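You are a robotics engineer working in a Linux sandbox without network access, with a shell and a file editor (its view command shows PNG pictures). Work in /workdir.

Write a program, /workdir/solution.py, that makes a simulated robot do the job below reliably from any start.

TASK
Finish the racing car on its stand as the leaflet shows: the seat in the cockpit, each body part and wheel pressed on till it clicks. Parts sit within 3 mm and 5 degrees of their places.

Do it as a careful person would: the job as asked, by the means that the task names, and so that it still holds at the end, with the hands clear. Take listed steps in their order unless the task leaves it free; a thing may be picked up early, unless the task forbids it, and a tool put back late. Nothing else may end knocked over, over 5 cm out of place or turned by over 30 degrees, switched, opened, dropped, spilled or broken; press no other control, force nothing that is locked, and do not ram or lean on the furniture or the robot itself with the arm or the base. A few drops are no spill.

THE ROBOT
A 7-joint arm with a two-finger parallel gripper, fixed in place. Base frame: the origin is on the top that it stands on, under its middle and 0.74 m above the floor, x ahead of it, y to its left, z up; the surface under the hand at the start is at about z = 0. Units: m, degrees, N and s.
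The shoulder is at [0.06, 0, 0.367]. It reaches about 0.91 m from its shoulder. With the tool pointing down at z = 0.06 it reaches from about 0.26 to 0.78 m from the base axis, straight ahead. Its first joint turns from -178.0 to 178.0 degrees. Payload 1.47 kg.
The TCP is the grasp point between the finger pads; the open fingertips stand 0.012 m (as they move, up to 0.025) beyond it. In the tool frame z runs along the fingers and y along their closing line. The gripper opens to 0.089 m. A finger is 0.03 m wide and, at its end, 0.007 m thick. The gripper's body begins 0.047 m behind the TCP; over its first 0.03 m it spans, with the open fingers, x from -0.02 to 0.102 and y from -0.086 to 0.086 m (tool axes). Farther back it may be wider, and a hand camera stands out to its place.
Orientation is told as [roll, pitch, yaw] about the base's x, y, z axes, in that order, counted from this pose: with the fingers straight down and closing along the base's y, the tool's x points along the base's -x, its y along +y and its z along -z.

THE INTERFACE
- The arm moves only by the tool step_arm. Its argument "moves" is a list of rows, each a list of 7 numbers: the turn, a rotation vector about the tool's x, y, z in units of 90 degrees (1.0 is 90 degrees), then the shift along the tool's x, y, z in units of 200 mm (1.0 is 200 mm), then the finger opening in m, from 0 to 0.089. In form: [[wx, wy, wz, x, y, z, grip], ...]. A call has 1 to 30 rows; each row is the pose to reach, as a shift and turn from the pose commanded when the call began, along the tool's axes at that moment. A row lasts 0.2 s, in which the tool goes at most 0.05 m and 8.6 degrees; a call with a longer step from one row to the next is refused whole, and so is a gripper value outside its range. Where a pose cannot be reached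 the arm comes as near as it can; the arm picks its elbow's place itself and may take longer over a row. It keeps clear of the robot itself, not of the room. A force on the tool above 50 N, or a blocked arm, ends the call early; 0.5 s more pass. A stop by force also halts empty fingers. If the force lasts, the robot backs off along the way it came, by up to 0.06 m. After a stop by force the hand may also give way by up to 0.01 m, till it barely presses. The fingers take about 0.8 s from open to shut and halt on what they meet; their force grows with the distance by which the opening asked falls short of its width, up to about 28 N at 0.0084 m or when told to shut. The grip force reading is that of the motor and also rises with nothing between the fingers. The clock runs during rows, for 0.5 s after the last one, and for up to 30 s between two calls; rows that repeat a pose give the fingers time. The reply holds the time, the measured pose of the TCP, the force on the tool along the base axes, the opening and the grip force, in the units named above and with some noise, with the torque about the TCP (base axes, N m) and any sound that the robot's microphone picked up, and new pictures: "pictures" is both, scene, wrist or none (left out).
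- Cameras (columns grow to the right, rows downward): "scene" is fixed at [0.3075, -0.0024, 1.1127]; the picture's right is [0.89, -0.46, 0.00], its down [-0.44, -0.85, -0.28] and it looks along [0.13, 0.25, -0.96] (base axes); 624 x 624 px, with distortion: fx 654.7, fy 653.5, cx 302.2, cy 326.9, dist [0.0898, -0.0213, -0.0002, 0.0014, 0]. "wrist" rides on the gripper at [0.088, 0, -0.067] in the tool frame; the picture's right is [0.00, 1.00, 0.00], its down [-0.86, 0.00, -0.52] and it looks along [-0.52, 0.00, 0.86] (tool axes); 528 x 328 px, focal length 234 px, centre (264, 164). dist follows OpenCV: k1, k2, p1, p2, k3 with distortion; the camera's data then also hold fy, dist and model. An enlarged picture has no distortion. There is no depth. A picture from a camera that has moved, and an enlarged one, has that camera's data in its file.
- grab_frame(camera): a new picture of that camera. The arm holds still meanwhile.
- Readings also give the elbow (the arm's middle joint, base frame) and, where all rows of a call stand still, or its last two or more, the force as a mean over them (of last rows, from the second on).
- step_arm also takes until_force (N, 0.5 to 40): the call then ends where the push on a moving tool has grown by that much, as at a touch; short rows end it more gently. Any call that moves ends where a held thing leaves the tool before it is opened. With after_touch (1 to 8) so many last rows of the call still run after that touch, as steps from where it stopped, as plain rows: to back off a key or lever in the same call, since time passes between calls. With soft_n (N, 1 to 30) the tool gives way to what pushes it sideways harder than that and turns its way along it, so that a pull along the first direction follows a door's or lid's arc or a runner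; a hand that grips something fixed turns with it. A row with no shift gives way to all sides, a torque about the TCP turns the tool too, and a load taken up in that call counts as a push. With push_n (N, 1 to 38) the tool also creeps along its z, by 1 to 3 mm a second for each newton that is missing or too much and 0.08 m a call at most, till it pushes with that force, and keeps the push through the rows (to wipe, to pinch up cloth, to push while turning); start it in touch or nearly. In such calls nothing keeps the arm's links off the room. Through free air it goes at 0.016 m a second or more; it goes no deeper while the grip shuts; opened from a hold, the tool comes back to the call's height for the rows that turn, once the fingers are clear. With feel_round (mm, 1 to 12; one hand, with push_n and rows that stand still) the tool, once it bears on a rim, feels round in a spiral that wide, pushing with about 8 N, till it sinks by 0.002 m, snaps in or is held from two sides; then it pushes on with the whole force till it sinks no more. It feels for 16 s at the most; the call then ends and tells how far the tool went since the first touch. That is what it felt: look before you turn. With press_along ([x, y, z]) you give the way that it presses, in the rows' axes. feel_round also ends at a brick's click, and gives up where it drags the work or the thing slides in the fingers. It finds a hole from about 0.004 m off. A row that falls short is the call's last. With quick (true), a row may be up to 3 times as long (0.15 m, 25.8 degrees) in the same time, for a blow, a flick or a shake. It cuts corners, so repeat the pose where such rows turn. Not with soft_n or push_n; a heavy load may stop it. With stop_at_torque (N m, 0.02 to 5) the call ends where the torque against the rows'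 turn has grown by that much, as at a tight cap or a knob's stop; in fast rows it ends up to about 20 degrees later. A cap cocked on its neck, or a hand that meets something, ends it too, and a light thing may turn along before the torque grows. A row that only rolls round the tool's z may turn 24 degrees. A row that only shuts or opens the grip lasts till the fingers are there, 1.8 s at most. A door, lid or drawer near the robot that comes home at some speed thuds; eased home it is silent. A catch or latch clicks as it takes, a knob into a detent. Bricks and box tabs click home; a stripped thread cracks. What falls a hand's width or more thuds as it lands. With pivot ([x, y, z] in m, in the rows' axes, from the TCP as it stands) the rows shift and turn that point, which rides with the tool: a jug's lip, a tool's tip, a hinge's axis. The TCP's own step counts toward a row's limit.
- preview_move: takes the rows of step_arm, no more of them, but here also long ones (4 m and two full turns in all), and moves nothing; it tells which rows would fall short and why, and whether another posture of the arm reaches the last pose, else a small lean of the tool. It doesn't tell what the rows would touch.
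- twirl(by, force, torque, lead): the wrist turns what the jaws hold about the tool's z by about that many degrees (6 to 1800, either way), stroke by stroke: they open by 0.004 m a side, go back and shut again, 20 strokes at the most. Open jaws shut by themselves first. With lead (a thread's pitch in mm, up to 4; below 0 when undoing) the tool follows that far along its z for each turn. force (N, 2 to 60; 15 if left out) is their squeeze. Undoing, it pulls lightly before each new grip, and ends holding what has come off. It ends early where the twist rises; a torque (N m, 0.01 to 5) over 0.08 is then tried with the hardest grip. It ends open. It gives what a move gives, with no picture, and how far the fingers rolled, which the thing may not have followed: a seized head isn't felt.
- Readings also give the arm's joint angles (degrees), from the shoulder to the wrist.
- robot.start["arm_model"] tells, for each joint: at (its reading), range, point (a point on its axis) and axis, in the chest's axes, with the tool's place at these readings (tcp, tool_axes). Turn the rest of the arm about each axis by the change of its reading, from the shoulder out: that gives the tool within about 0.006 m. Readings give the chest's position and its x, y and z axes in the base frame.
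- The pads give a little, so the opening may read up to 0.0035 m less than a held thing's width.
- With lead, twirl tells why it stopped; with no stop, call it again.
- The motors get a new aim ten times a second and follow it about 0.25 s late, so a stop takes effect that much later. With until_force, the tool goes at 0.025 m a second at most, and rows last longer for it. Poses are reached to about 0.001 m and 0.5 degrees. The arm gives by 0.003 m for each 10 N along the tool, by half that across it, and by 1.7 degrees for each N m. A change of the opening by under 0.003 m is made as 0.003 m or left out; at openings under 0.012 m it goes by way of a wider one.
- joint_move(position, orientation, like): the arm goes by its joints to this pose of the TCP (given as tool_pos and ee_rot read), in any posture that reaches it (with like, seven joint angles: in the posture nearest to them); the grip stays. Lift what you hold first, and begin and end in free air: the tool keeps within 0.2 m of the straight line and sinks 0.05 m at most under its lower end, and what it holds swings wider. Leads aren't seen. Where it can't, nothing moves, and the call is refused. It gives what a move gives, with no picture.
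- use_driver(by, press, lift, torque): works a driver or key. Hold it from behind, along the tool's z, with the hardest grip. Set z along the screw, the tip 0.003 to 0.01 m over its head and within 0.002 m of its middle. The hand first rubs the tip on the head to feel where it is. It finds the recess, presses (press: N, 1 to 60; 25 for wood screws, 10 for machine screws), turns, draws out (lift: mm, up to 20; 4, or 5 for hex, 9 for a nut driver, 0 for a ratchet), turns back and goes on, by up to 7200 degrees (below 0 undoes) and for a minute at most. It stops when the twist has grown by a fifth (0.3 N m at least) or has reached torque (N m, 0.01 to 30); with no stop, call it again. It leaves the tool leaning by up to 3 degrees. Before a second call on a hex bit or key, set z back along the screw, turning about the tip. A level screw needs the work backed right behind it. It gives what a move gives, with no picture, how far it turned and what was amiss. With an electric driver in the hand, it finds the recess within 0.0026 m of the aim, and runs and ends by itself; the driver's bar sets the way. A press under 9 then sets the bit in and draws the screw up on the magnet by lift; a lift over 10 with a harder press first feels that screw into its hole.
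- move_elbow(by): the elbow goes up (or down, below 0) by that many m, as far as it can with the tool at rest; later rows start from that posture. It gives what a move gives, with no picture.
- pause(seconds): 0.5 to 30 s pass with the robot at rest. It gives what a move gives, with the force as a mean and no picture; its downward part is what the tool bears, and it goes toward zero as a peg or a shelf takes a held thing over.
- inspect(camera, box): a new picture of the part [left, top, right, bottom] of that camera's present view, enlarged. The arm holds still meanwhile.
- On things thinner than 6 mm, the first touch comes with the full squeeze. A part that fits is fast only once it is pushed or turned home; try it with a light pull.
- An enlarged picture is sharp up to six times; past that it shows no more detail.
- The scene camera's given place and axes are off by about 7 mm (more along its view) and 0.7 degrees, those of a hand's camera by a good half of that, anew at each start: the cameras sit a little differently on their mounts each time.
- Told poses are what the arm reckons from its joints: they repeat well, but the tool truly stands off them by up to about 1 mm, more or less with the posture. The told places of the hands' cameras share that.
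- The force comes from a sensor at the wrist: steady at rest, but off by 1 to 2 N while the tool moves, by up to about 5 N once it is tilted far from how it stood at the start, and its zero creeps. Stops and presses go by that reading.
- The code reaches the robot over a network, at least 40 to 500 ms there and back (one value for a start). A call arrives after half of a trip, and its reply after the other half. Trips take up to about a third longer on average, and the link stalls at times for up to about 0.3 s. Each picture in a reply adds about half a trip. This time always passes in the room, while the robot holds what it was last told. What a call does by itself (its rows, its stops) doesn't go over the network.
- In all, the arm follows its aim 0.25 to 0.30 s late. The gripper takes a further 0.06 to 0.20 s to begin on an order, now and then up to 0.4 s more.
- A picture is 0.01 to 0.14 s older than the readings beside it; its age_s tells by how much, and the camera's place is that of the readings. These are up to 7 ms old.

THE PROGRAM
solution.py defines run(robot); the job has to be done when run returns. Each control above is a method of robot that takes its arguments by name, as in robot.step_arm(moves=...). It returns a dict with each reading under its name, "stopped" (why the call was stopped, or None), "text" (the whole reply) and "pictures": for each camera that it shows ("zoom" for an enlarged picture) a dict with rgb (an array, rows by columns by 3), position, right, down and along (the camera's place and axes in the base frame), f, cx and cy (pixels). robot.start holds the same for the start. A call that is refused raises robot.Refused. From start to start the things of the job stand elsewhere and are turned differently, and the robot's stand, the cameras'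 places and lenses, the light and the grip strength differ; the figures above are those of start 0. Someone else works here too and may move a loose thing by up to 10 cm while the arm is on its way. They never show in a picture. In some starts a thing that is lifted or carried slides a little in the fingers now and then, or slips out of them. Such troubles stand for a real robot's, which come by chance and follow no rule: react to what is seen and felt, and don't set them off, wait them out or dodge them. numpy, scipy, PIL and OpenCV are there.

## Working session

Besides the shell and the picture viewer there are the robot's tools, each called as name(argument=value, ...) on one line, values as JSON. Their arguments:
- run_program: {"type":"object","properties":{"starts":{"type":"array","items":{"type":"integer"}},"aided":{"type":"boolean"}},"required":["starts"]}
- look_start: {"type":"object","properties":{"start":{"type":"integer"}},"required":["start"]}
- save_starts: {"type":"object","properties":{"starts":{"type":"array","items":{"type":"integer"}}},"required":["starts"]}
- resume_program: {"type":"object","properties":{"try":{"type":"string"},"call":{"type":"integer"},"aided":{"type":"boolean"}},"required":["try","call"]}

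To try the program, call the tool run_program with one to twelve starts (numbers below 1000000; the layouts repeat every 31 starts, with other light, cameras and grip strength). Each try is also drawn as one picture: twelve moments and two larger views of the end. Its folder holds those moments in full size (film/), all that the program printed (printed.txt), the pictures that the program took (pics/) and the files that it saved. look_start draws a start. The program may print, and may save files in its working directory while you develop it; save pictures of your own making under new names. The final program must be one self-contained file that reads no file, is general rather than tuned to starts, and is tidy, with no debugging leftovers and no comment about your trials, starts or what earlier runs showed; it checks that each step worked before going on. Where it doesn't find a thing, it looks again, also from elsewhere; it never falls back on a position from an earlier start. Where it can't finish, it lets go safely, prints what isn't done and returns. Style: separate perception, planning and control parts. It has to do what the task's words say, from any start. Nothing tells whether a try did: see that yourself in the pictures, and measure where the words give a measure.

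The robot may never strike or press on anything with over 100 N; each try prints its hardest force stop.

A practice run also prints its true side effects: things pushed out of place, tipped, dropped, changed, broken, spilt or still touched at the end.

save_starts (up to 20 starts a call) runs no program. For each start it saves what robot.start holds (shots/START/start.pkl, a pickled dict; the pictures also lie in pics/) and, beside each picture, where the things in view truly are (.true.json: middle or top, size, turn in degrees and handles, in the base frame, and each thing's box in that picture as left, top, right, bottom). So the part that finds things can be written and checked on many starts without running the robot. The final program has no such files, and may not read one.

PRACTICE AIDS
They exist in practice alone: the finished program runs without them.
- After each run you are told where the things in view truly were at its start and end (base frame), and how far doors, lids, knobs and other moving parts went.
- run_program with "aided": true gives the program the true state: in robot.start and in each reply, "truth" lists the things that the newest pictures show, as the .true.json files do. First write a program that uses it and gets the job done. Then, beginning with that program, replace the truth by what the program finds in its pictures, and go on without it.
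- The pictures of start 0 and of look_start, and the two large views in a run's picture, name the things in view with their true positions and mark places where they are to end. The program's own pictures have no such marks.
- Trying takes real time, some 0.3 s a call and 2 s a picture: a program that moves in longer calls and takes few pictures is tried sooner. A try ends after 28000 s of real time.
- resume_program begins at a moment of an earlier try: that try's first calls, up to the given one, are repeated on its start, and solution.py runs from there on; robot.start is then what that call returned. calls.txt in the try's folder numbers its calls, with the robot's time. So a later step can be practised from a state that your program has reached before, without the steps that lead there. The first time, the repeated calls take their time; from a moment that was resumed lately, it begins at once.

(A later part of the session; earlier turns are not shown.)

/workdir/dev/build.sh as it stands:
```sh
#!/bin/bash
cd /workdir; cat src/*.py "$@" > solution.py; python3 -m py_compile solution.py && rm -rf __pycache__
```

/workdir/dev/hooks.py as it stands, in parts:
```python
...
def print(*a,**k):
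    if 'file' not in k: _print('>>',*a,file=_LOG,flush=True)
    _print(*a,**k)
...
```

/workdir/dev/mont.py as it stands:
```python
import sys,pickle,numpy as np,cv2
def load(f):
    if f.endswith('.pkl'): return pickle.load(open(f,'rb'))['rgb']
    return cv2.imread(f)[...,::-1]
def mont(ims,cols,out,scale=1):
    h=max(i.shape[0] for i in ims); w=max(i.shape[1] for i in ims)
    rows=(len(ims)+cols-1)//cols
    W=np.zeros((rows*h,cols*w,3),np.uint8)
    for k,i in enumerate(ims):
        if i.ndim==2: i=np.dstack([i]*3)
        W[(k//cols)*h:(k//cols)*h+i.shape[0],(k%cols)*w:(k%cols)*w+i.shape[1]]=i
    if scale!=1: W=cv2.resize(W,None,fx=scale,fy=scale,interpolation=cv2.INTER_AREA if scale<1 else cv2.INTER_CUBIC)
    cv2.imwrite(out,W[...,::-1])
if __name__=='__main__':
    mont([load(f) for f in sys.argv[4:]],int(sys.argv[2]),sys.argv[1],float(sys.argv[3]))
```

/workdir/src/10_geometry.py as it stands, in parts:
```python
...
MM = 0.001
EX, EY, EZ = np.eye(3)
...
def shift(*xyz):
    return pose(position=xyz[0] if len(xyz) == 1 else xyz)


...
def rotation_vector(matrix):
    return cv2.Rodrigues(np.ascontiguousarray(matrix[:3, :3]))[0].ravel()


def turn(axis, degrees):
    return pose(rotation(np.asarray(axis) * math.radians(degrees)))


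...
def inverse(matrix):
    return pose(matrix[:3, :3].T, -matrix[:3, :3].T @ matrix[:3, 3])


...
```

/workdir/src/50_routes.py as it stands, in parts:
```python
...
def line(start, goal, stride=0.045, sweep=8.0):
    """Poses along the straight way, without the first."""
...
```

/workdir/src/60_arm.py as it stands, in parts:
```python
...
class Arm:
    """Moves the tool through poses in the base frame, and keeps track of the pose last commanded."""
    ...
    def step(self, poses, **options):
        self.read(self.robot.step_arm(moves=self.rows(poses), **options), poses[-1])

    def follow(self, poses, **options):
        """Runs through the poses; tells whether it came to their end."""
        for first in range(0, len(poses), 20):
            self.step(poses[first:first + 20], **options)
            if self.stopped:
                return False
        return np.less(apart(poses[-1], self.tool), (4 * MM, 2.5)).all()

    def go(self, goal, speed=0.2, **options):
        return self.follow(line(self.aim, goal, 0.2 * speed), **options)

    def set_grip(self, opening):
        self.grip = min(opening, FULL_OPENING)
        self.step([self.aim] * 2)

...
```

View /workdir/start0/pics/000_scene.png

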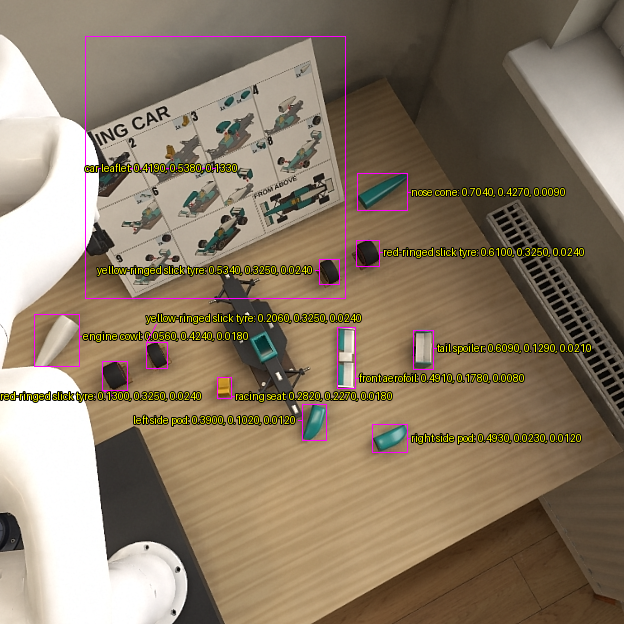

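```bash
cd /workdir && ls runs/ && ls runs/012_start14 | head -30 && sed -n 1,90p runs/012_start14/log.txt | cut -c1-330
```

```text
003_start8
004_start25
005_start25
006_start17
007_start17
008_start25
009_start25
010_start23
010_start4
011_start14
012_start14
calls.txt
film
film.png
log.txt
o001.jpg
o002.jpg
o003.jpg
o004.jpg
o005.jpg
o006.jpg
o007.jpg
o008.jpg
o009.jpg
o010.jpg
o011.jpg
o012.jpg
o013.jpg
o014.jpg
o015.jpg
o016.jpg
o017.jpg
o018.jpg
o019.jpg
o020.jpg
o021.jpg
o022.jpg
o023.jpg
o024.jpg
o025.jpg
o026.jpg
  travel -> [-52.02   0.44   0.42 180.    -0.   -27.  ] j [-50.0, -27.0, -1.0, 138.0, -1.0, 43.0, 1.0] call 1
  travel -> [-51.7    0.44   0.42 180.    -0.   -27.  ] j [-50.0, -27.0, -1.0, 138.0, -1.0, 43.0, 0.0] call 4
  travel -> [-26.7    0.44   0.42 180.     0.   -27.  ] j [-34.0, -28.0, 7.0, 138.0, 5.0, 42.0, -4.0] call 8
  travel -> [-50.68   0.4    0.2  102.91   0.     0.  ] j [-35.0, -0.0, -16.0, 141.0, 0.0, 39.0, -77.0] call 11
  travel -> [-56.5    0.4    0.2  257.09   0.     0.  ] j [-37.0, -0.0, -20.0, 141.0, -0.0, 39.0, 77.0] call 15
calibrate True [ 0.45 -0.47 -1.51 -0.42  0.02  0.31] [ 315.41 -319.52    0.08    0.02    0.01  -89.88]
  travel -> [-51.68   0.44   0.42 180.     0.   -27.  ] j [-50.0, -27.0, -1.0, 138.0, -1.0, 43.0, 0.0] call 20
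   rec#1 [0.406, -0.388, 0.015] ('seat', [0.4061, -0.3889, -0.0], 3.9, np.float64(1.0))
   rec#2 [0.279, -0.433, 0.015] ('left pod', [0.2781, -0.4358, -0.0], 131.8, np.float64(1.0))
   rec#3 [0.232, -0.197, 0.015] ('cowl', [0.2229, -0.1974, -0.0001], 105.2, np.float64(1.0))
   rec#4 [0.375, -0.488, 0.015] ('front wheel', [0.3749, -0.484, 0.0225], 90.1, np.float64(1.0))
   rec#5 [0.375, -0.151, 0.015] ('front wheel', [0.3743, -0.155, 0.0225], -89.9, np.float64(1.0))
   rec#6 [0.305, -0.526, 0.015] ('spoiler', [0.3075, -0.5224, 0.0], 80.4, np.float64(1.0))
   rec#7 [0.442, -0.529, 0.015] ('right pod', [0.4458, -0.5315, 0.0], -73.3, np.float64(1.0))
   rec#8 [0.375, -0.565, 0.015] ('rear wheel', [0.375, -0.5601, 0.0225], 90.1, np.float64(1.0))
   rec#9 [0.27, -0.608, 0.015] ('nose', [0.2649, -0.6183, -0.0001], -30.9, np.float64(1.0))
  travel -> [-16.68   0.44   0.42 180.     0.   -27.  ] j [-28.0, -28.0, 10.0, 138.0, 7.0, 43.0, -5.0] call 32
   rec#10 [0.372, -0.078, 0.015] ('rear wheel', [0.3743, -0.0797, 0.0225], 90.1, np.float64(1.0))
   rec#11 [0.367, 0.096, 0.015] None
  travel -> [-86.68   0.44   0.42 180.    -0.   -27.  ] j [-71.0, -28.0, -14.0, 138.0, -10.0, 43.0, 8.0] call 37
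   rec#12 [0.06, -0.353, 0.015] ('aerofoil', [0.0596, -0.3516, 0.0001], 79.8, np.float64(1.0))
  pick (('seat', 0, -1, 0, 0, 0), 0.0338, [0.0, 0.0, 0.0], np.True_)
  travel -> [-47.66   0.51   0.13 218.43   0.03  -0.03] j [-50.0, 25.0, 2.0, 119.0, -1.0, 36.0, 39.0] call 42
   fit#13 refine seat sup 0.99 moved [-0.03  0.61 -0.08  0.02  0.01 -0.6 ]
  pick (('seat', 0, -1, 0, 0, 0), 0.0338, [0.0, 0.0, 0.0], np.True_)
   fit#14 load_in seat sup 0.98 moved [ 0.93 -0.13 -0.03  0.01  0.01  0.22]
  travel -> [-51.93   0.41   0.16 307.54  -0.09   0.02] j [-36.0, 6.0, -16.0, 142.0, 3.0, 32.0, 126.0] call 52
   fit#15 load_in seat sup 0.90 moved [ 0.3  -0.05 -0.04  0.01  0.01 -0.11]
   fit#16 load_in seat sup 0.94 moved [ 0.31 -0.12 -0.04 -0.    0.01  0.2 ]
   fit#17 car_seen_in chassis sup 0.92 moved [ 0.18 -0.36  0.12  0.02 -0.04 -0.03]
   call 57 step_arm {'until_force': 5.0} stopped in row 4: the force on the tool changed by as much a | force: [0.5, -0.1, 0.6] / gripper_width: 0.02
>> seat touch at [ 0.32 -0.04 17.85] 0
   fit#0 part_on_car chassis sup 0.79 moved [ 0.14 -0.06  0.21  0.   -0.01 -0.04]
   fit#18 part_on_car seat sup 0.29 moved [ 0.08 -0.14 -0.65  0.11  0.1  -0.22]
  on car (inf, inf)
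== seat True call 61 t 65.5
  pick (('right pod', 0, -1, 0, 0, 0), 0.0708, [0.0, 0.0, 0.0], np.True_)
  travel -> [-54.16   0.66   0.11 199.12  -0.01   0.  ] j [-57.0, 53.0, 4.0, 74.0, -4.0, 53.0, 21.0] call 64
   fit#19 refine right pod sup 1.00 moved [ 0.06 -0.4  -0.12  0.    0.01 -0.1 ]
  pick (('right pod', 0, -1, 0, 0, 0), 0.0708, [0.0, 0.0, 0.0], np.True_)
   fit#20 load_in right pod sup 0.88 moved [ 0.53  0.28  0.02 -0.02  0.   -0.27]
  travel -> [-52.57   0.45   0.12 217.59   0.26  -0.07] j [-54.0, 18.0, 1.0, 134.0, -0.0, 28.0, 38.0] call 74
   fit#21 load_in right pod sup 0.98 moved [ 0.05 -0.05 -0.02 -0.04 -0.    0.19]
   fit#22 load_in right pod sup 0.84 moved [ 0.21 -0.07 -0.01 -0.03 -0.   -0.24]
   fit#23 car_seen_in car sup 0.77 moved [-0.15 -0.52  0.54  0.07 -0.05 -0.03]
   call 79 step_arm {'until_force': 5.0} stopped in row 8: the force on the tool changed by as much a | force: [0.2, -0.4, 1.0] / gripper_width: 0.0568
>> right side pod touch at [0.06 0.73 0.94] 0
   call 80 step_arm {'until_force': 27.0} stopped in row 15: the force on the tool changed by as much  | force: [-0.2, -0.8, 2.7] / gripper_width: 0.0568
>> right side pod pressed to [ 0.26  0.63 -0.36] 0
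   fit#0 part_on_car car sup 0.75 moved [ 0.1  -0.52  0.39  0.03 -0.03  0.05]
   fit#24 part_on_car right pod sup 0.99 moved [ 0.35 -0.06  2.12  0.43 -0.91  0.39]
  on car (np.float64(0.0021865614269875686), 1.076507451492556)
== right side pod True call 84 t 97.2
  pick (('left pod', 0, 1, 0, 0, 0), 0.0708, [0.0, 0.0, 0.0], np.True_)
  travel -> [-63.27   0.49   0.11 164.91  -0.01  -0.  ] j [-68.0, 26.0, 5.0, 123.0, -4.0, 31.0, -12.0] call 87
   fit#25 refine left pod sup 1.00 moved [-0.35 -0.31 -0.14  0.02 -0.01  0.05]
  pick (('left pod', 0, 1, 0, 0, 0), 0.0708, [0.0, 0.0, 0.0], np.True_)
   fit#26 load_in left pod sup 0.82 moved [ 0.75 -0.32  0.01 -0.01 -0.    0.76]
  travel -> [-45.99   0.39   0.12  43.3   -0.01   0.25] j [-46.0, 11.0, 0.0, 145.0, 0.0, 25.0, -137.0] call 99
   fit#27 load_in left pod sup 0.75 moved [-0.04  0.   -0.   -0.   -0.    0.47]
   fit#28 load_in left pod sup 0.77 moved [ 0.    0.   -0.    0.   -0.    0.55]
   fit#29 car_seen_in car sup 0.73 moved [ 0.51  0.23  0.22 -0.1  -0.05  0.03]
   call 104 step_arm {'until_force': 5.0} stopped in row 3: the force on the tool changed by as much a | force: [-0.2, 0.0, -0.2] / gripper_width: 0.0573
>> left side pod touch at [ 0.49 -0.89  7.08] 0
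   call 105 step_arm {'until_force': 27.0}  | force: [-4.3, 7.9, 23.3] / gripper_width: 0.0573 / heard: snap
>> left side pod pressed to [-0.22  0.4   0.18] 1
   fit#0 part_on_car car sup 0.79 moved [ 0.49 -0.37  0.25 -0.05 -0.05 -0.05]
   fit#30 part_on_car left pod sup 1.00 moved [-0.52  0.15  1.07  0.27  0.88 -0.21]
  on car (np.float64(0.0012970157262915773), 0.944593172984677)
== left side pod True call 109 t 131.3
  pick (('cowl', 0, 1, 0, 0, 0), 0.0433, [0.0, 0.0, 0.0], True)
  travel -> [-46.52   0.26   0.12 298.29   0.01   0.02] j [-58.0, -9.0, 13.0, 170.0, 6.0, 20.0, 114.0] call 113
   fit#31 refine cowl sup 0.93 moved [ 1.04  0.18 -0.21  0.    0.01 -0.01]
  pick (('cowl', 0, 1, 0, 0, 0), 0.0433, [0.0, 0.0, 0.0], True)
   fit#32 load_in cowl sup 0.91 moved [-0.31 -0.06  0.01 -0.    0.03 -0.12]
  travel -> [-47.53   0.43   0.14 132.45   0.23   0.11] j [-63.0, 13.0, 15.0, 136.0, -6.0, 31.0, -44.0] call 124
   fit#33 load_in cowl sup 0.90 moved [ 1.11 -0.06 -0.04  0.    0.01  0.23]
   fit#34 load_in cowl sup 0.90 moved [ 1.17 -0.04 -1.51 -0.    0.2   0.18]
   fit#35 load_in cowl sup 0.92 moved [0.05 0.   0.04 0.   0.04 0.02]
   fit#36 car_seen_in car sup 0.93 moved [ 0.32 -0.48  0.11  0.02 -0.01 -0.03]
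   call 129 step_arm {'until_force': 5.0} stopped in row 4: the force on the tool changed by as much a | force: [0.0, -0.2, 0.6] / gripper_width: 0.0283
>> engine cowl touch at [ 0.62 -0.21  7.89] 0
   call 130 step_arm {'until_force': 27.0} stopped in row 13: the force on the tool changed by as much  | force: [0.0, 0.0, 0.2] / gripper_width: 0.0283
>> engine cowl pressed to [ 0.22 -0.41  7.49] 0
   fit#0 part_on_car car sup 0.74 moved [ 0.23 -0.65  0.41  0.02  0.03 -0.02]
   fit#37 part_on_car cowl sup 0.84 moved [ 0.65 -0.9   6.43 -2.06 -0.57  0.  ]
  on car (np.float64(0.00667686371008142), 2.1379928538101383)
== engine cowl True call 134 t 169.9
  pick (('aerofoil', 0, 1, 0, 0, 0), 0.0369, [0.0, 0.0, 0.0], np.True_)
  travel -> [-90.31   0.35   0.11 189.92   0.08  -0.01] j [-78.0, 6.0, -12.0, 153.0, 4.0, 21.0, 7.0] call 137
```

```bash
cd /workdir/runs/012_start14 && python3 ../../dev/mont.py ../../v/a.png 2 1.6 o016.jpg o017.jpg o018.jpg o036.jpg && sed -n 48,64p calls.txt | cut -c1-200; ls pics | sed -n 14,30p
```

```text
48 49.4 s inspect
49 51.8 s step_arm
50 53.0 s step_arm
51 53.1 s preview_move
52 56.5 s step_arm
53 56.6 s inspect
54 58.2 s step_arm
55 58.3 s inspect
56 59.6 s step_arm
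57 61.0 s step_arm
58 62.4 s step_arm
59 63.7 s step_arm
60 65.5 s step_arm
61 65.6 s inspect
62 67.0 s step_arm
63 67.1 s preview_move
64 71.1 s step_arm
014_wrist.png
019_wrist.json
019_wrist.png
025_wrist.json
025_wrist.png
026_zoom.json
026_zoom.png
027_zoom.json
027_zoom.png
028_zoom.json
028_zoom.png
029_zoom.json
029_zoom.png
030_zoom.json
030_zoom.png
031_zoom.json
031_zoom.png
```

View /workdir/v/a.png

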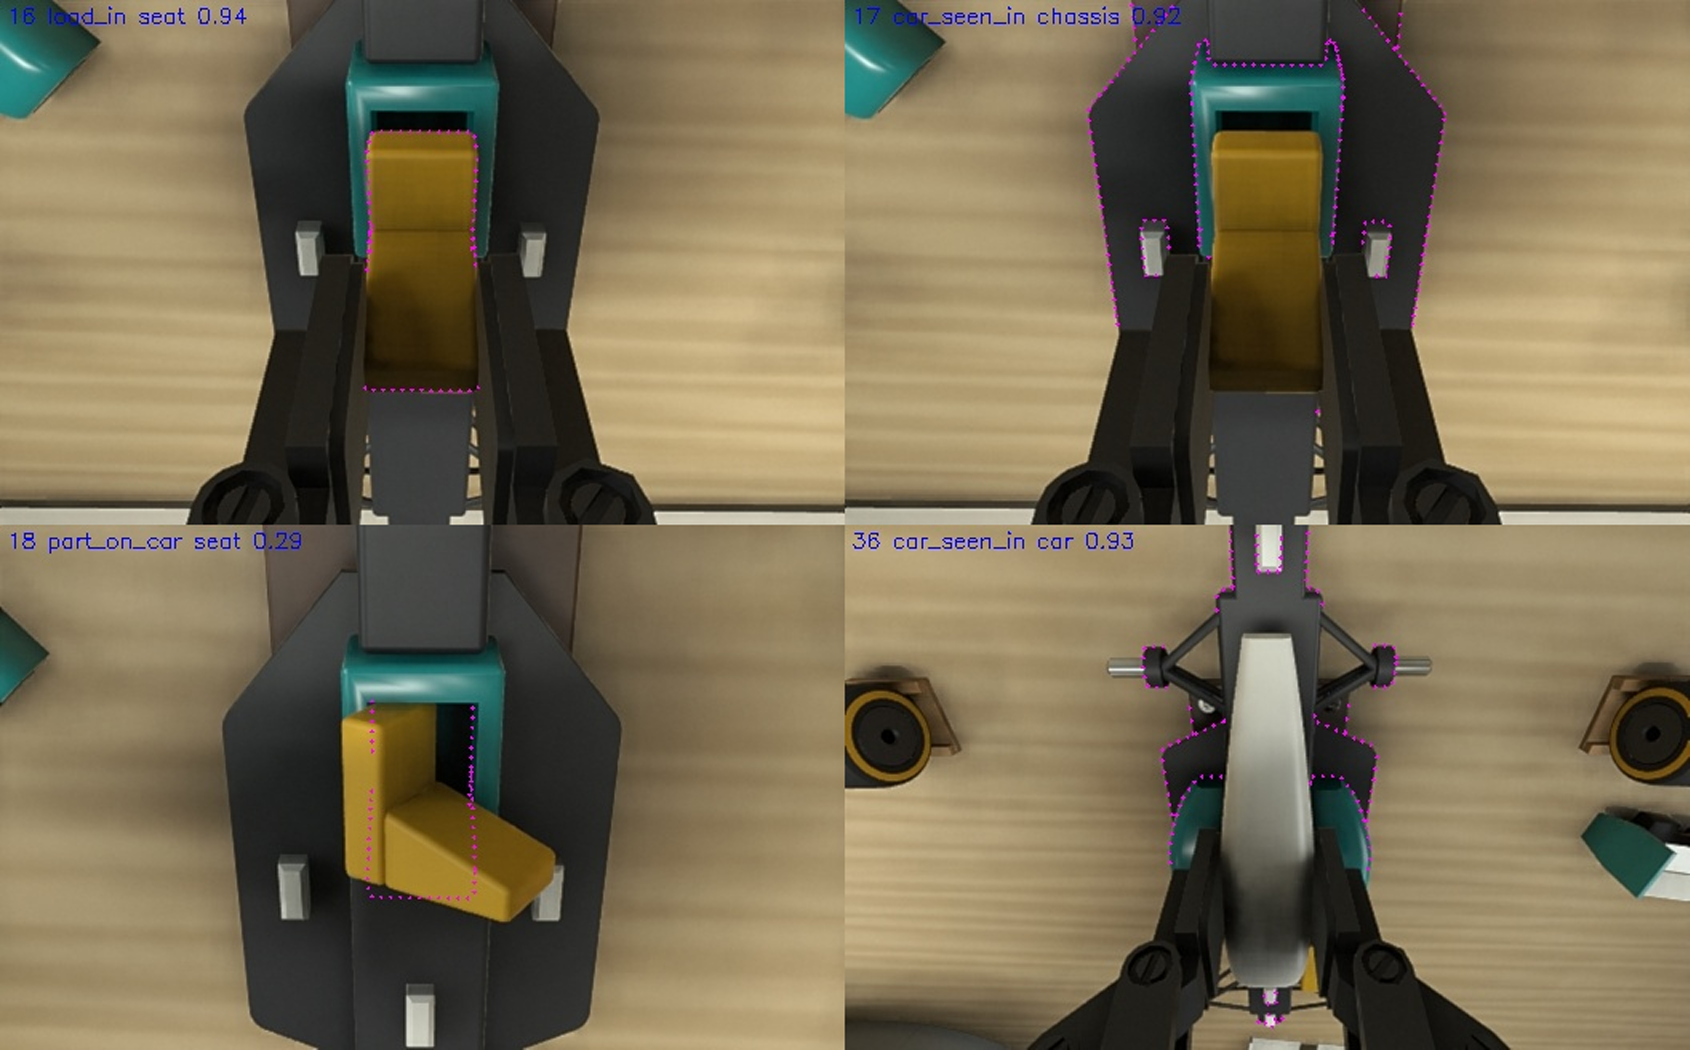

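```bash
cd /workdir && cat > dev/e_common.py <<'E'

np.set_printoptions(precision=2,suppress=True,linewidth=200)
def brief(r): return ' / '.join(l for l in r['text'].split('\n') if not l.startswith(('joint','elbow','chest','finger')))
class Rec:
    def __init__(s,r): s._r=r; s.start=r.start; s.Refused=r.Refused; s.last=None
    def __getattr__(s,k):
        f=getattr(s._r,k)
        def g(**a):
            s.last=f(**a); return s.last
        return g
E
cat > dev/e1.py <<'E'
def run(robot):
    robot=Rec(robot); arm=Arm(robot); arm.grip=0.0
    t0=arm.tool.copy(); car=turn(EZ,-90)[:3,:3]
    def rel(): return ((arm.tool-t0)[:3,3]@car/MM).round(2)
    arm.follow(line(arm.aim,shift(0,0,-0.01)@arm.aim,1*MM),until_force=2.0); print('touch',rel(),brief(robot.last))
    arm.step([arm.aim]*30,push_n=10,feel_round=2); print('feel',rel(),brief(robot.last))
    robot.inspect(camera='wrist',box=[164,100,364,260])
    arm.follow(line(arm.aim,shift(0,0,-0.02)@arm.aim,1*MM),until_force=4.0); print('touch',rel(),brief(robot.last))
    robot.inspect(camera='wrist',box=[164,100,364,260])
    arm.set_grip(0.026); arm.go(shift(0,0,0.05)@arm.aim,0.05); arm.set_grip(0.089)
    robot.inspect(camera='wrist',box=[164,100,364,260])
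E
dev/build.sh dev/e_common.py dev/e1.py
```

```text
(no output)
```

resume_program(try="012_start14", call=56)

```text
start 14: the program ran to its end; ended at 73 s after 9 calls; force stops 0; side effects: none; picture: runs/013_start14/film.png
truly, at the start (base frame, m): racing seat middle [0.407, -0.389, 0.018], turned 3.0 degrees; nose cone middle [0.265, -0.619, 0.009], turned -31.0 degrees; left side pod middle [0.278, -0.436, 0.012], turned 132.0 degrees; right side pod middle [0.446, -0.532, 0.012], turned -73.0 degrees; engine cowl middle [0.224, -0.198, 0.018], turned 105.0 degrees; tail spoiler middle [0.308, -0.522, 0.021], turned 80.0 degrees; yellow-ringed slick tyre middle [0.375, -0.156, 0.024], turned -90.0 degrees; red-ringed slick tyre middle [0.375, -0.08, 0.024], turned -90.0 degrees; yellow-ringed slick tyre middle [0.375, -0.484, 0.024], turned -90.0 degrees; red-ringed slick tyre middle [0.375, -0.56, 0.024], turned -90.0 degrees; car leaflet middle [0.59, -0.298, 0.133], turned -90.0 degrees
truly, at the end (base frame, m): racing seat middle [0.3, -0.32, 0.056], turned -90.0 degrees; nose cone middle [0.265, -0.619, 0.009], turned -31.0 degrees; left side pod middle [0.278, -0.436, 0.012], turned 132.0 degrees; right side pod middle [0.446, -0.532, 0.012], turned -73.0 degrees; engine cowl middle [0.224, -0.198, 0.018], turned 105.0 degrees; tail spoiler middle [0.308, -0.522, 0.021], turned 80.0 degrees; yellow-ringed slick tyre middle [0.375, -0.156, 0.024], turned -90.0 degrees; red-ringed slick tyre middle [0.375, -0.08, 0.024], turned -90.0 degrees; yellow-ringed slick tyre middle [0.375, -0.484, 0.024], turned -90.0 degrees; red-ringed slick tyre middle [0.375, -0.56, 0.024], turned -90.0 degrees; car leaflet middle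 [0.59, -0.298, 0.133], turned -90.0 degrees
touch [ 0.2 -0.  -2.8] t: 61.0 / tool_pos: [0.3106, -0.3205, 0.1039] / ee_rot: [-0.1, 0.2, 0.6] / force: [0.2, -0.1, 0.1] / moment: [0.03, 0.03, 0.0] / gripper_width: 0.02 / stopped in row 4: the force on the tool changed by as much as was asked; the commanded pose now lies on the row's line, as far along as the tool got
feel [ -1.1   0.6 -21. ] t: 66.7 / tool_pos: [0.3112, -0.3192, 0.0857] / ee_rot: [-0.7, 0.4, 0.4] / force: [-0.4, 0.2, 1.2] / mean force: [-0.94, -0.03, 6.62] / moment: [0.06, -0.04, 0.0] / gripper_width: 0.02 / the tool went since the first touch: [0.0, 0.002, -0.0179] / stopped in row 26: it sank and bears again, or is held from two sides; the commanded pose is now the measured one
touch [ -0.7   0.6 -21. ] t: 68.1 / tool_pos: [0.3112, -0.3196, 0.0857] / ee_rot: [-0.7, 0.4, 0.4] / force: [-0.3, 0.1, 0.6] / moment: [0.03, -0.03, 0.0] / gripper_width: 0.02 / stopped in row 3: the force on the tool changed by as much as was asked; the commanded pose now lies on the row's line, as far along as the tool got
```

```bash
cd /workdir && grep -n "touch at\|pressed to\|call .* step_arm" runs/012_start14/log.txt | cut -c1-220 | sed -n 12,60p; cat > dev/e1.py <<'E'
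def run(robot):
    robot=Rec(robot); arm=Arm(robot); arm.grip=0.0
    t0=arm.tool.copy(); car=turn(EZ,-90)[:3,:3]
    def rel(): return ((arm.tool-t0)[:3,3]@car/MM).round(2)
    arm.follow(line(arm.aim,shift(0,0,-0.015)@arm.aim,1*MM),until_force=2.0); print('touch',rel(),brief(robot.last))
    arm.step([arm.aim]*30,push_n=27,feel_round=2); print('feel',rel(),brief(robot.last))
    if not arm.clicks:
        arm.step([arm.aim]*15,push_n=36); print('push',rel(),brief(robot.last))
    robot.inspect(camera='wrist',box=[164,100,364,260])
    arm.set_grip(arm.opening+0.006); arm.go(shift(0,0,0.05)@arm.aim,0.05); arm.set_grip(0.089)
    robot.inspect(camera='wrist',box=[164,100,364,260])
E
dev/build.sh dev/e_common.py dev/e1.py
```

```text
82:>> engine cowl touch at [ 0.62 -0.21  7.89] 0
83:   call 130 step_arm {'until_force': 27.0} stopped in row 13: the force on the tool changed by as much  | force: [0.0, 0.0, 0.2] / gripper_width: 0.0283
84:>> engine cowl pressed to [ 0.22 -0.41  7.49] 0
107:   call 168 step_arm {'until_force': 5.0} stopped in row 5: the force on the tool changed by as much a | force: [-0.5, -0.4, -0.2] / gripper_width: 0.0228
108:>> front aerofoil touch at [-1.14 -0.04  4.59] 0
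109:   call 169 step_arm {'until_force': 27.0} stopped in row 11: the force on the tool changed by as much  | force: [-2.1, 0.1, 1.4] / gripper_width: 0.0228 / heard: snap
110:>> front aerofoil pressed to [-1.04 -0.24  0.09] 1
125:   call 194 step_arm {'until_force': 5.0} stopped in row 7: the force on the tool changed by as much a | force: [0.0, -1.3, 0.2] / gripper_width: 0.026
126:>> nose cone touch at [1.02 0.01 1.51] 0
127:   call 195 step_arm {'until_force': 27.0} stopped in row 12: the force on the tool changed by as much  | force: [0.1, -2.6, 0.5] / gripper_width: 0.026 / heard: snap
128:>> nose cone pressed to [ 1.32 -0.29 -0.19] 1
142:   call 219 step_arm {'until_force': 5.0} stopped in row 8: the force on the tool changed by as much a | force: [0.0, -0.2, 0.6] / gripper_width: 0.0568
143:>> tail spoiler touch at [-0.32  0.59  1.83] 0
144:   call 220 step_arm {'until_force': 27.0} stopped in row 15: the force on the tool changed by as much  | force: [0.2, -0.1, 0.7] / gripper_width: 0.0568 / heard: snap
145:>> tail spoiler pressed to [-0.51  0.79  0.43] 1
160:   call 243 step_arm {'until_force': 5.0} stopped in row 7: the force on the tool changed by as much a | force: [-0.1, -0.2, -0.6] / gripper_width: 0.0416
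161:>> right front wheel touch at [ 9.6   0.41 -0.11] 0
162:   call 244 step_arm {'until_force': 27.0}  | force: [2.4, -13.5, -7.6] / gripper_width: 0.0416
163:>> right front wheel pressed to [1.3  0.32 0.29] 0
177:   call 266 step_arm {'until_force': 5.0} stopped in row 6: the force on the tool changed by as much a | force: [0.0, 1.1, -1.4] / gripper_width: 0.0416
178:>> left front wheel touch at [-11.81   0.23  -0.73] 0
179:   call 267 step_arm {'until_force': 27.0}  | force: [2.0, 11.0, -1.4] / gripper_width: 0.0416
180:>> left front wheel pressed to [-2.31  0.41 -2.02] 0
194:   call 289 step_arm {'until_force': 5.0} stopped in row 7: the force on the tool changed by as much a | force: [0.9, -0.7, -0.6] / gripper_width: 0.0416
195:>> right rear wheel touch at [ 9.25  0.18 -0.75] 0
196:   call 290 step_arm {'until_force': 27.0}  | force: [5.2, -12.4, -6.5] / gripper_width: 0.0416
197:>> right rear wheel pressed to [ 0.45  0.6  -0.25] 0
211:   call 312 step_arm {'until_force': 5.0} stopped in row 7: the force on the tool changed by as much a | force: [0.5, -0.4, -0.6] / gripper_width: 0.0416
212:>> left rear wheel touch at [-9.83  0.77 -1.06] 0
213:   call 313 step_arm {'until_force': 27.0}  | force: [0.4, 12.7, 1.5] / gripper_width: 0.0416
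214:>> left rear wheel pressed to [-1.43  0.65 -1.06] 0
```

resume_program(try="012_start14", call=78)

```text
start 14: the program ran to its end; ended at 116 s after 8 calls; force stops 0; side effects: none; picture: runs/014_start14/film.png
truly, at the start (base frame, m): racing seat middle [0.407, -0.389, 0.018], turned 3.0 degrees; nose cone middle [0.265, -0.619, 0.009], turned -31.0 degrees; left side pod middle [0.278, -0.436, 0.012], turned 132.0 degrees; right side pod middle [0.446, -0.532, 0.012], turned -73.0 degrees; engine cowl middle [0.224, -0.198, 0.018], turned 105.0 degrees; tail spoiler middle [0.308, -0.522, 0.021], turned 80.0 degrees; yellow-ringed slick tyre middle [0.375, -0.156, 0.024], turned -90.0 degrees; red-ringed slick tyre middle [0.375, -0.08, 0.024], turned -90.0 degrees; yellow-ringed slick tyre middle [0.375, -0.484, 0.024], turned -90.0 degrees; red-ringed slick tyre middle [0.375, -0.56, 0.024], turned -90.0 degrees; car leaflet middle [0.59, -0.298, 0.133], turned -90.0 degrees
truly, at the end (base frame, m): racing seat middle [0.3, -0.314, 0.065], turned -91.0 degrees; nose cone middle [0.265, -0.619, 0.009], turned -31.0 degrees; left side pod middle [0.278, -0.436, 0.012], turned 132.0 degrees; right side pod middle [0.333, -0.348, 0.047], turned -90.0 degrees; engine cowl middle [0.224, -0.198, 0.018], turned 105.0 degrees; tail spoiler middle [0.308, -0.522, 0.021], turned 80.0 degrees; yellow-ringed slick tyre middle [0.375, -0.156, 0.024], turned -90.0 degrees; red-ringed slick tyre middle [0.375, -0.08, 0.024], turned -90.0 degrees; yellow-ringed slick tyre middle [0.375, -0.484, 0.024], turned -90.0 degrees; red-ringed slick tyre middle [0.375, -0.56, 0.024], turned -90.0 degrees; car leaflet middle [0.59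, -0.298, 0.133], turned -90.0 degrees
touch [ 0.3  0.4 -4.5] t: 89.0 / tool_pos: [0.3333, -0.353, 0.0621] / ee_rot: [-0.4, 0.0, 89.8] / force: [0.3, -0.3, 0.4] / moment: [0.04, -0.06, 0.0] / gripper_width: 0.0568 / stopped in row 7: the force on the tool changed by as much as was asked; the commanded pose now lies on the row's line, as far along as the tool got
feel [ 0.7  0.4 -8.4] t: 106.4 / tool_pos: [0.3333, -0.3534, 0.0582] / ee_rot: [-0.7, -0.2, 89.0] / force: [0.7, -1.0, 5.8] / mean force: [-1.4, 1.23, 7.81] / moment: [0.08, 0.03, 0.0] / gripper_width: 0.0568 / the tool went since the first touch: [-0.0004, 0.0001, 0.0]
push [  1.1   0.7 -10.8] t: 110.0 / tool_pos: [0.3336, -0.3538, 0.0558] / ee_rot: [-0.1, -0.1, 89.4] / force: [-6.0, 10.3, 37.5] / mean force: [-5.33, 9.08, 33.53] / moment: [0.29, 0.56, -0.24] / gripper_width: 0.0573 / heard: snap
```

```bash
cd /workdir && cat > dev/e1.py <<'E'
def run(robot):
    robot=Rec(robot); arm=Arm(robot); arm.grip=0.0
    t0=arm.tool.copy(); car=turn(EZ,-90)[:3,:3]; inward=car@-EX
    def rel(): return ((arm.tool-t0)[:3,3]@car/MM).round(2), np.degrees(rotation_vector(arm.tool@inverse(t0))@car).round(2), (np.array(robot.last.get('mean force',robot.last['force']))@car).round(1), (np.array(robot.last['moment'])@car).round(2),arm.opening, arm.clicks
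    arm.follow(line(arm.aim,shift(0.015*inward)@arm.aim,1*MM),until_force=2.0); print('touch',*rel())
    start=arm.aim.copy()
    for k in range(1,16):
        arm.step([shift(0.002*k*inward)@start]*3); arm.aim=shift(0.002*k*inward)@start; print(2*k,*rel())
        if arm.clicks or np.linalg.norm(arm.force)>33: break
    robot.inspect(camera='wrist',box=[164,100,364,260])
    arm.step([arm.tool]*3); print('relax',*rel())
    arm.follow(line(arm.aim,shift(-0.006*inward)@arm.aim,0.5*MM),until_force=4.0); print('pull',*rel(),arm.stopped)
    arm.set_grip(arm.opening+0.006); arm.go(shift(0,0,0.05)@arm.aim,0.05); arm.set_grip(0.089)
    robot.inspect(camera='wrist',box=[164,100,364,260])
E
dev/build.sh dev/e_common.py dev/e1.py
```

```text
(no output)
```

resume_program(try="012_start14", call=242)

```text
start 14: the program ran to its end; ended at 335 s after 18 calls; force stops 0; side effects: none; picture: runs/015_start14/film.png
truly, at the start (base frame, m): racing seat middle [0.407, -0.389, 0.018], turned 3.0 degrees; nose cone middle [0.265, -0.619, 0.009], turned -31.0 degrees; left side pod middle [0.278, -0.436, 0.012], turned 132.0 degrees; right side pod middle [0.446, -0.532, 0.012], turned -73.0 degrees; engine cowl middle [0.224, -0.198, 0.018], turned 105.0 degrees; tail spoiler middle [0.308, -0.522, 0.021], turned 80.0 degrees; yellow-ringed slick tyre middle [0.375, -0.156, 0.024], turned -90.0 degrees; red-ringed slick tyre middle [0.375, -0.08, 0.024], turned -90.0 degrees; yellow-ringed slick tyre middle [0.375, -0.484, 0.024], turned -90.0 degrees; red-ringed slick tyre middle [0.375, -0.56, 0.024], turned -90.0 degrees; car leaflet middle [0.59, -0.298, 0.133], turned -90.0 degrees
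truly, at the end (base frame, m): racing seat middle [0.299, -0.324, 0.066], turned 137.0 degrees; front aerofoil middle [0.184, -0.32, 0.041], turned -90.0 degrees; nose cone middle [0.226, -0.32, 0.059], turned -89.0 degrees; left side pod middle [0.334, -0.291, 0.046], turned -90.0 degrees; right side pod middle [0.333, -0.348, 0.047], turned -89.0 degrees; engine cowl middle [0.371, -0.321, 0.074], turned -90.0 degrees; tail spoiler middle [0.443, -0.32, 0.071], turned -90.0 degrees; yellow-ringed slick tyre middle [0.375, -0.156, 0.024], turned -90.0 degrees; red-ringed slick tyre middle [0.375, -0.08, 0.024], turned -90.0 degrees; yellow-ringed slick tyre middle [0.233, -0.37, 0.05], turned 0.0 degrees; red-ringed slick tyre middle [0.375, -0.56, 0.024], turned -90.0 degrees; car leaflet middle [0.59, -0.298, 0.133], turned -90.0 degrees
touch [-4.7  0.5 -0.3] [0. 0. 0.] [ 0.3 -0.2  0. ] [ 0.05  0.05 -0.01] 0.0416 0
2 [-6.9  0.6 -0.5] [0. 0. 0.] [ 0.2  0.1 -0.1] [0.   0.04 0.  ] 0.0416 0
4 [-8.5  0.3 -0.3] [ 0.1 -0.  -0. ] [ 1.   1.3 -0.1] [ 0.05  0.03 -0.03] 0.0416 0
6 [-11.    0.4  -0.7] [0.  0.1 0. ] [0.4 0.6 0.2] [ 0.04 -0.02 -0.01] 0.0416 0
8 [-12.    0.4  -0.3] [0. 0. 0.] [ 0.8  0.8 -0.2] [ 0.07  0.01 -0.02] 0.0416 0
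10 [-12.9   0.5  -0.4] [-0.  -0.2  0. ] [ 3.5  0.4 -1.1] [ 0.04 -0.03  0.02] 0.0416 0
12 [-13.    0.5  -0.2] [ 0.1 -0.4 -0. ] [ 6.5  1.2 -3. ] [ 0.03 -0.1   0.02] 0.0416 0
14 [-13.1   0.5  -0.1] [ 0.2 -0.6 -0.1] [10.4  1.2 -5.3] [ 0.05 -0.11  0.03] 0.0416 0
16 [-13.3   0.6   0. ] [ 0.2 -0.9 -0.2] [14.1  1.3 -7.4] [ 0.02 -0.12  0.03] 0.0416 0
18 [-13.5   0.3  -0.1] [ 0.29 -1.2  -0.3 ] [16.5  2.2 -7.3] [ 0.05 -0.17 -0.01] 0.0416 0
20 [-14.3   0.6  -0.1] [ 0.39 -1.2  -0.41] [ 19.4   2.  -10.6] [ 0.09 -0.2   0.03] 0.0416 1
relax [-14.2   0.6  -0.2] [ 0.5  -1.   -0.11] [ 1.9  0.5 -0.1] [0.02 0.07 0.11] 0.0416 1
pull [-14.2   0.6  -0.3] [ 0.6  -0.9   0.09] [ 0.1 -0.3  0.4] [0.12 0.18 0.31] 0.0416 1 stopped in row 5: the force on the tool changed by as much as was asked; the commanded pose now lies on the row's line, as far along as the tool got
```

```bash
cd /workdir && ls runs/014_start14/pics runs/013_start14/pics | tail -22; cd runs; python3 ../dev/mont.py ../v/a.png 2 1.5 $(ls 013_start14/pics/*zoom.png | tail -2) $(ls 014_start14/pics/*zoom.png | tail -2)
```

```text
runs/013_start14/pics:
071_zoom.json
071_zoom.png
073_zoom.json
073_zoom.png
078_zoom.json
078_zoom.png

runs/014_start14/pics:
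101_zoom.json
101_zoom.png
106_zoom.json
106_zoom.png
```

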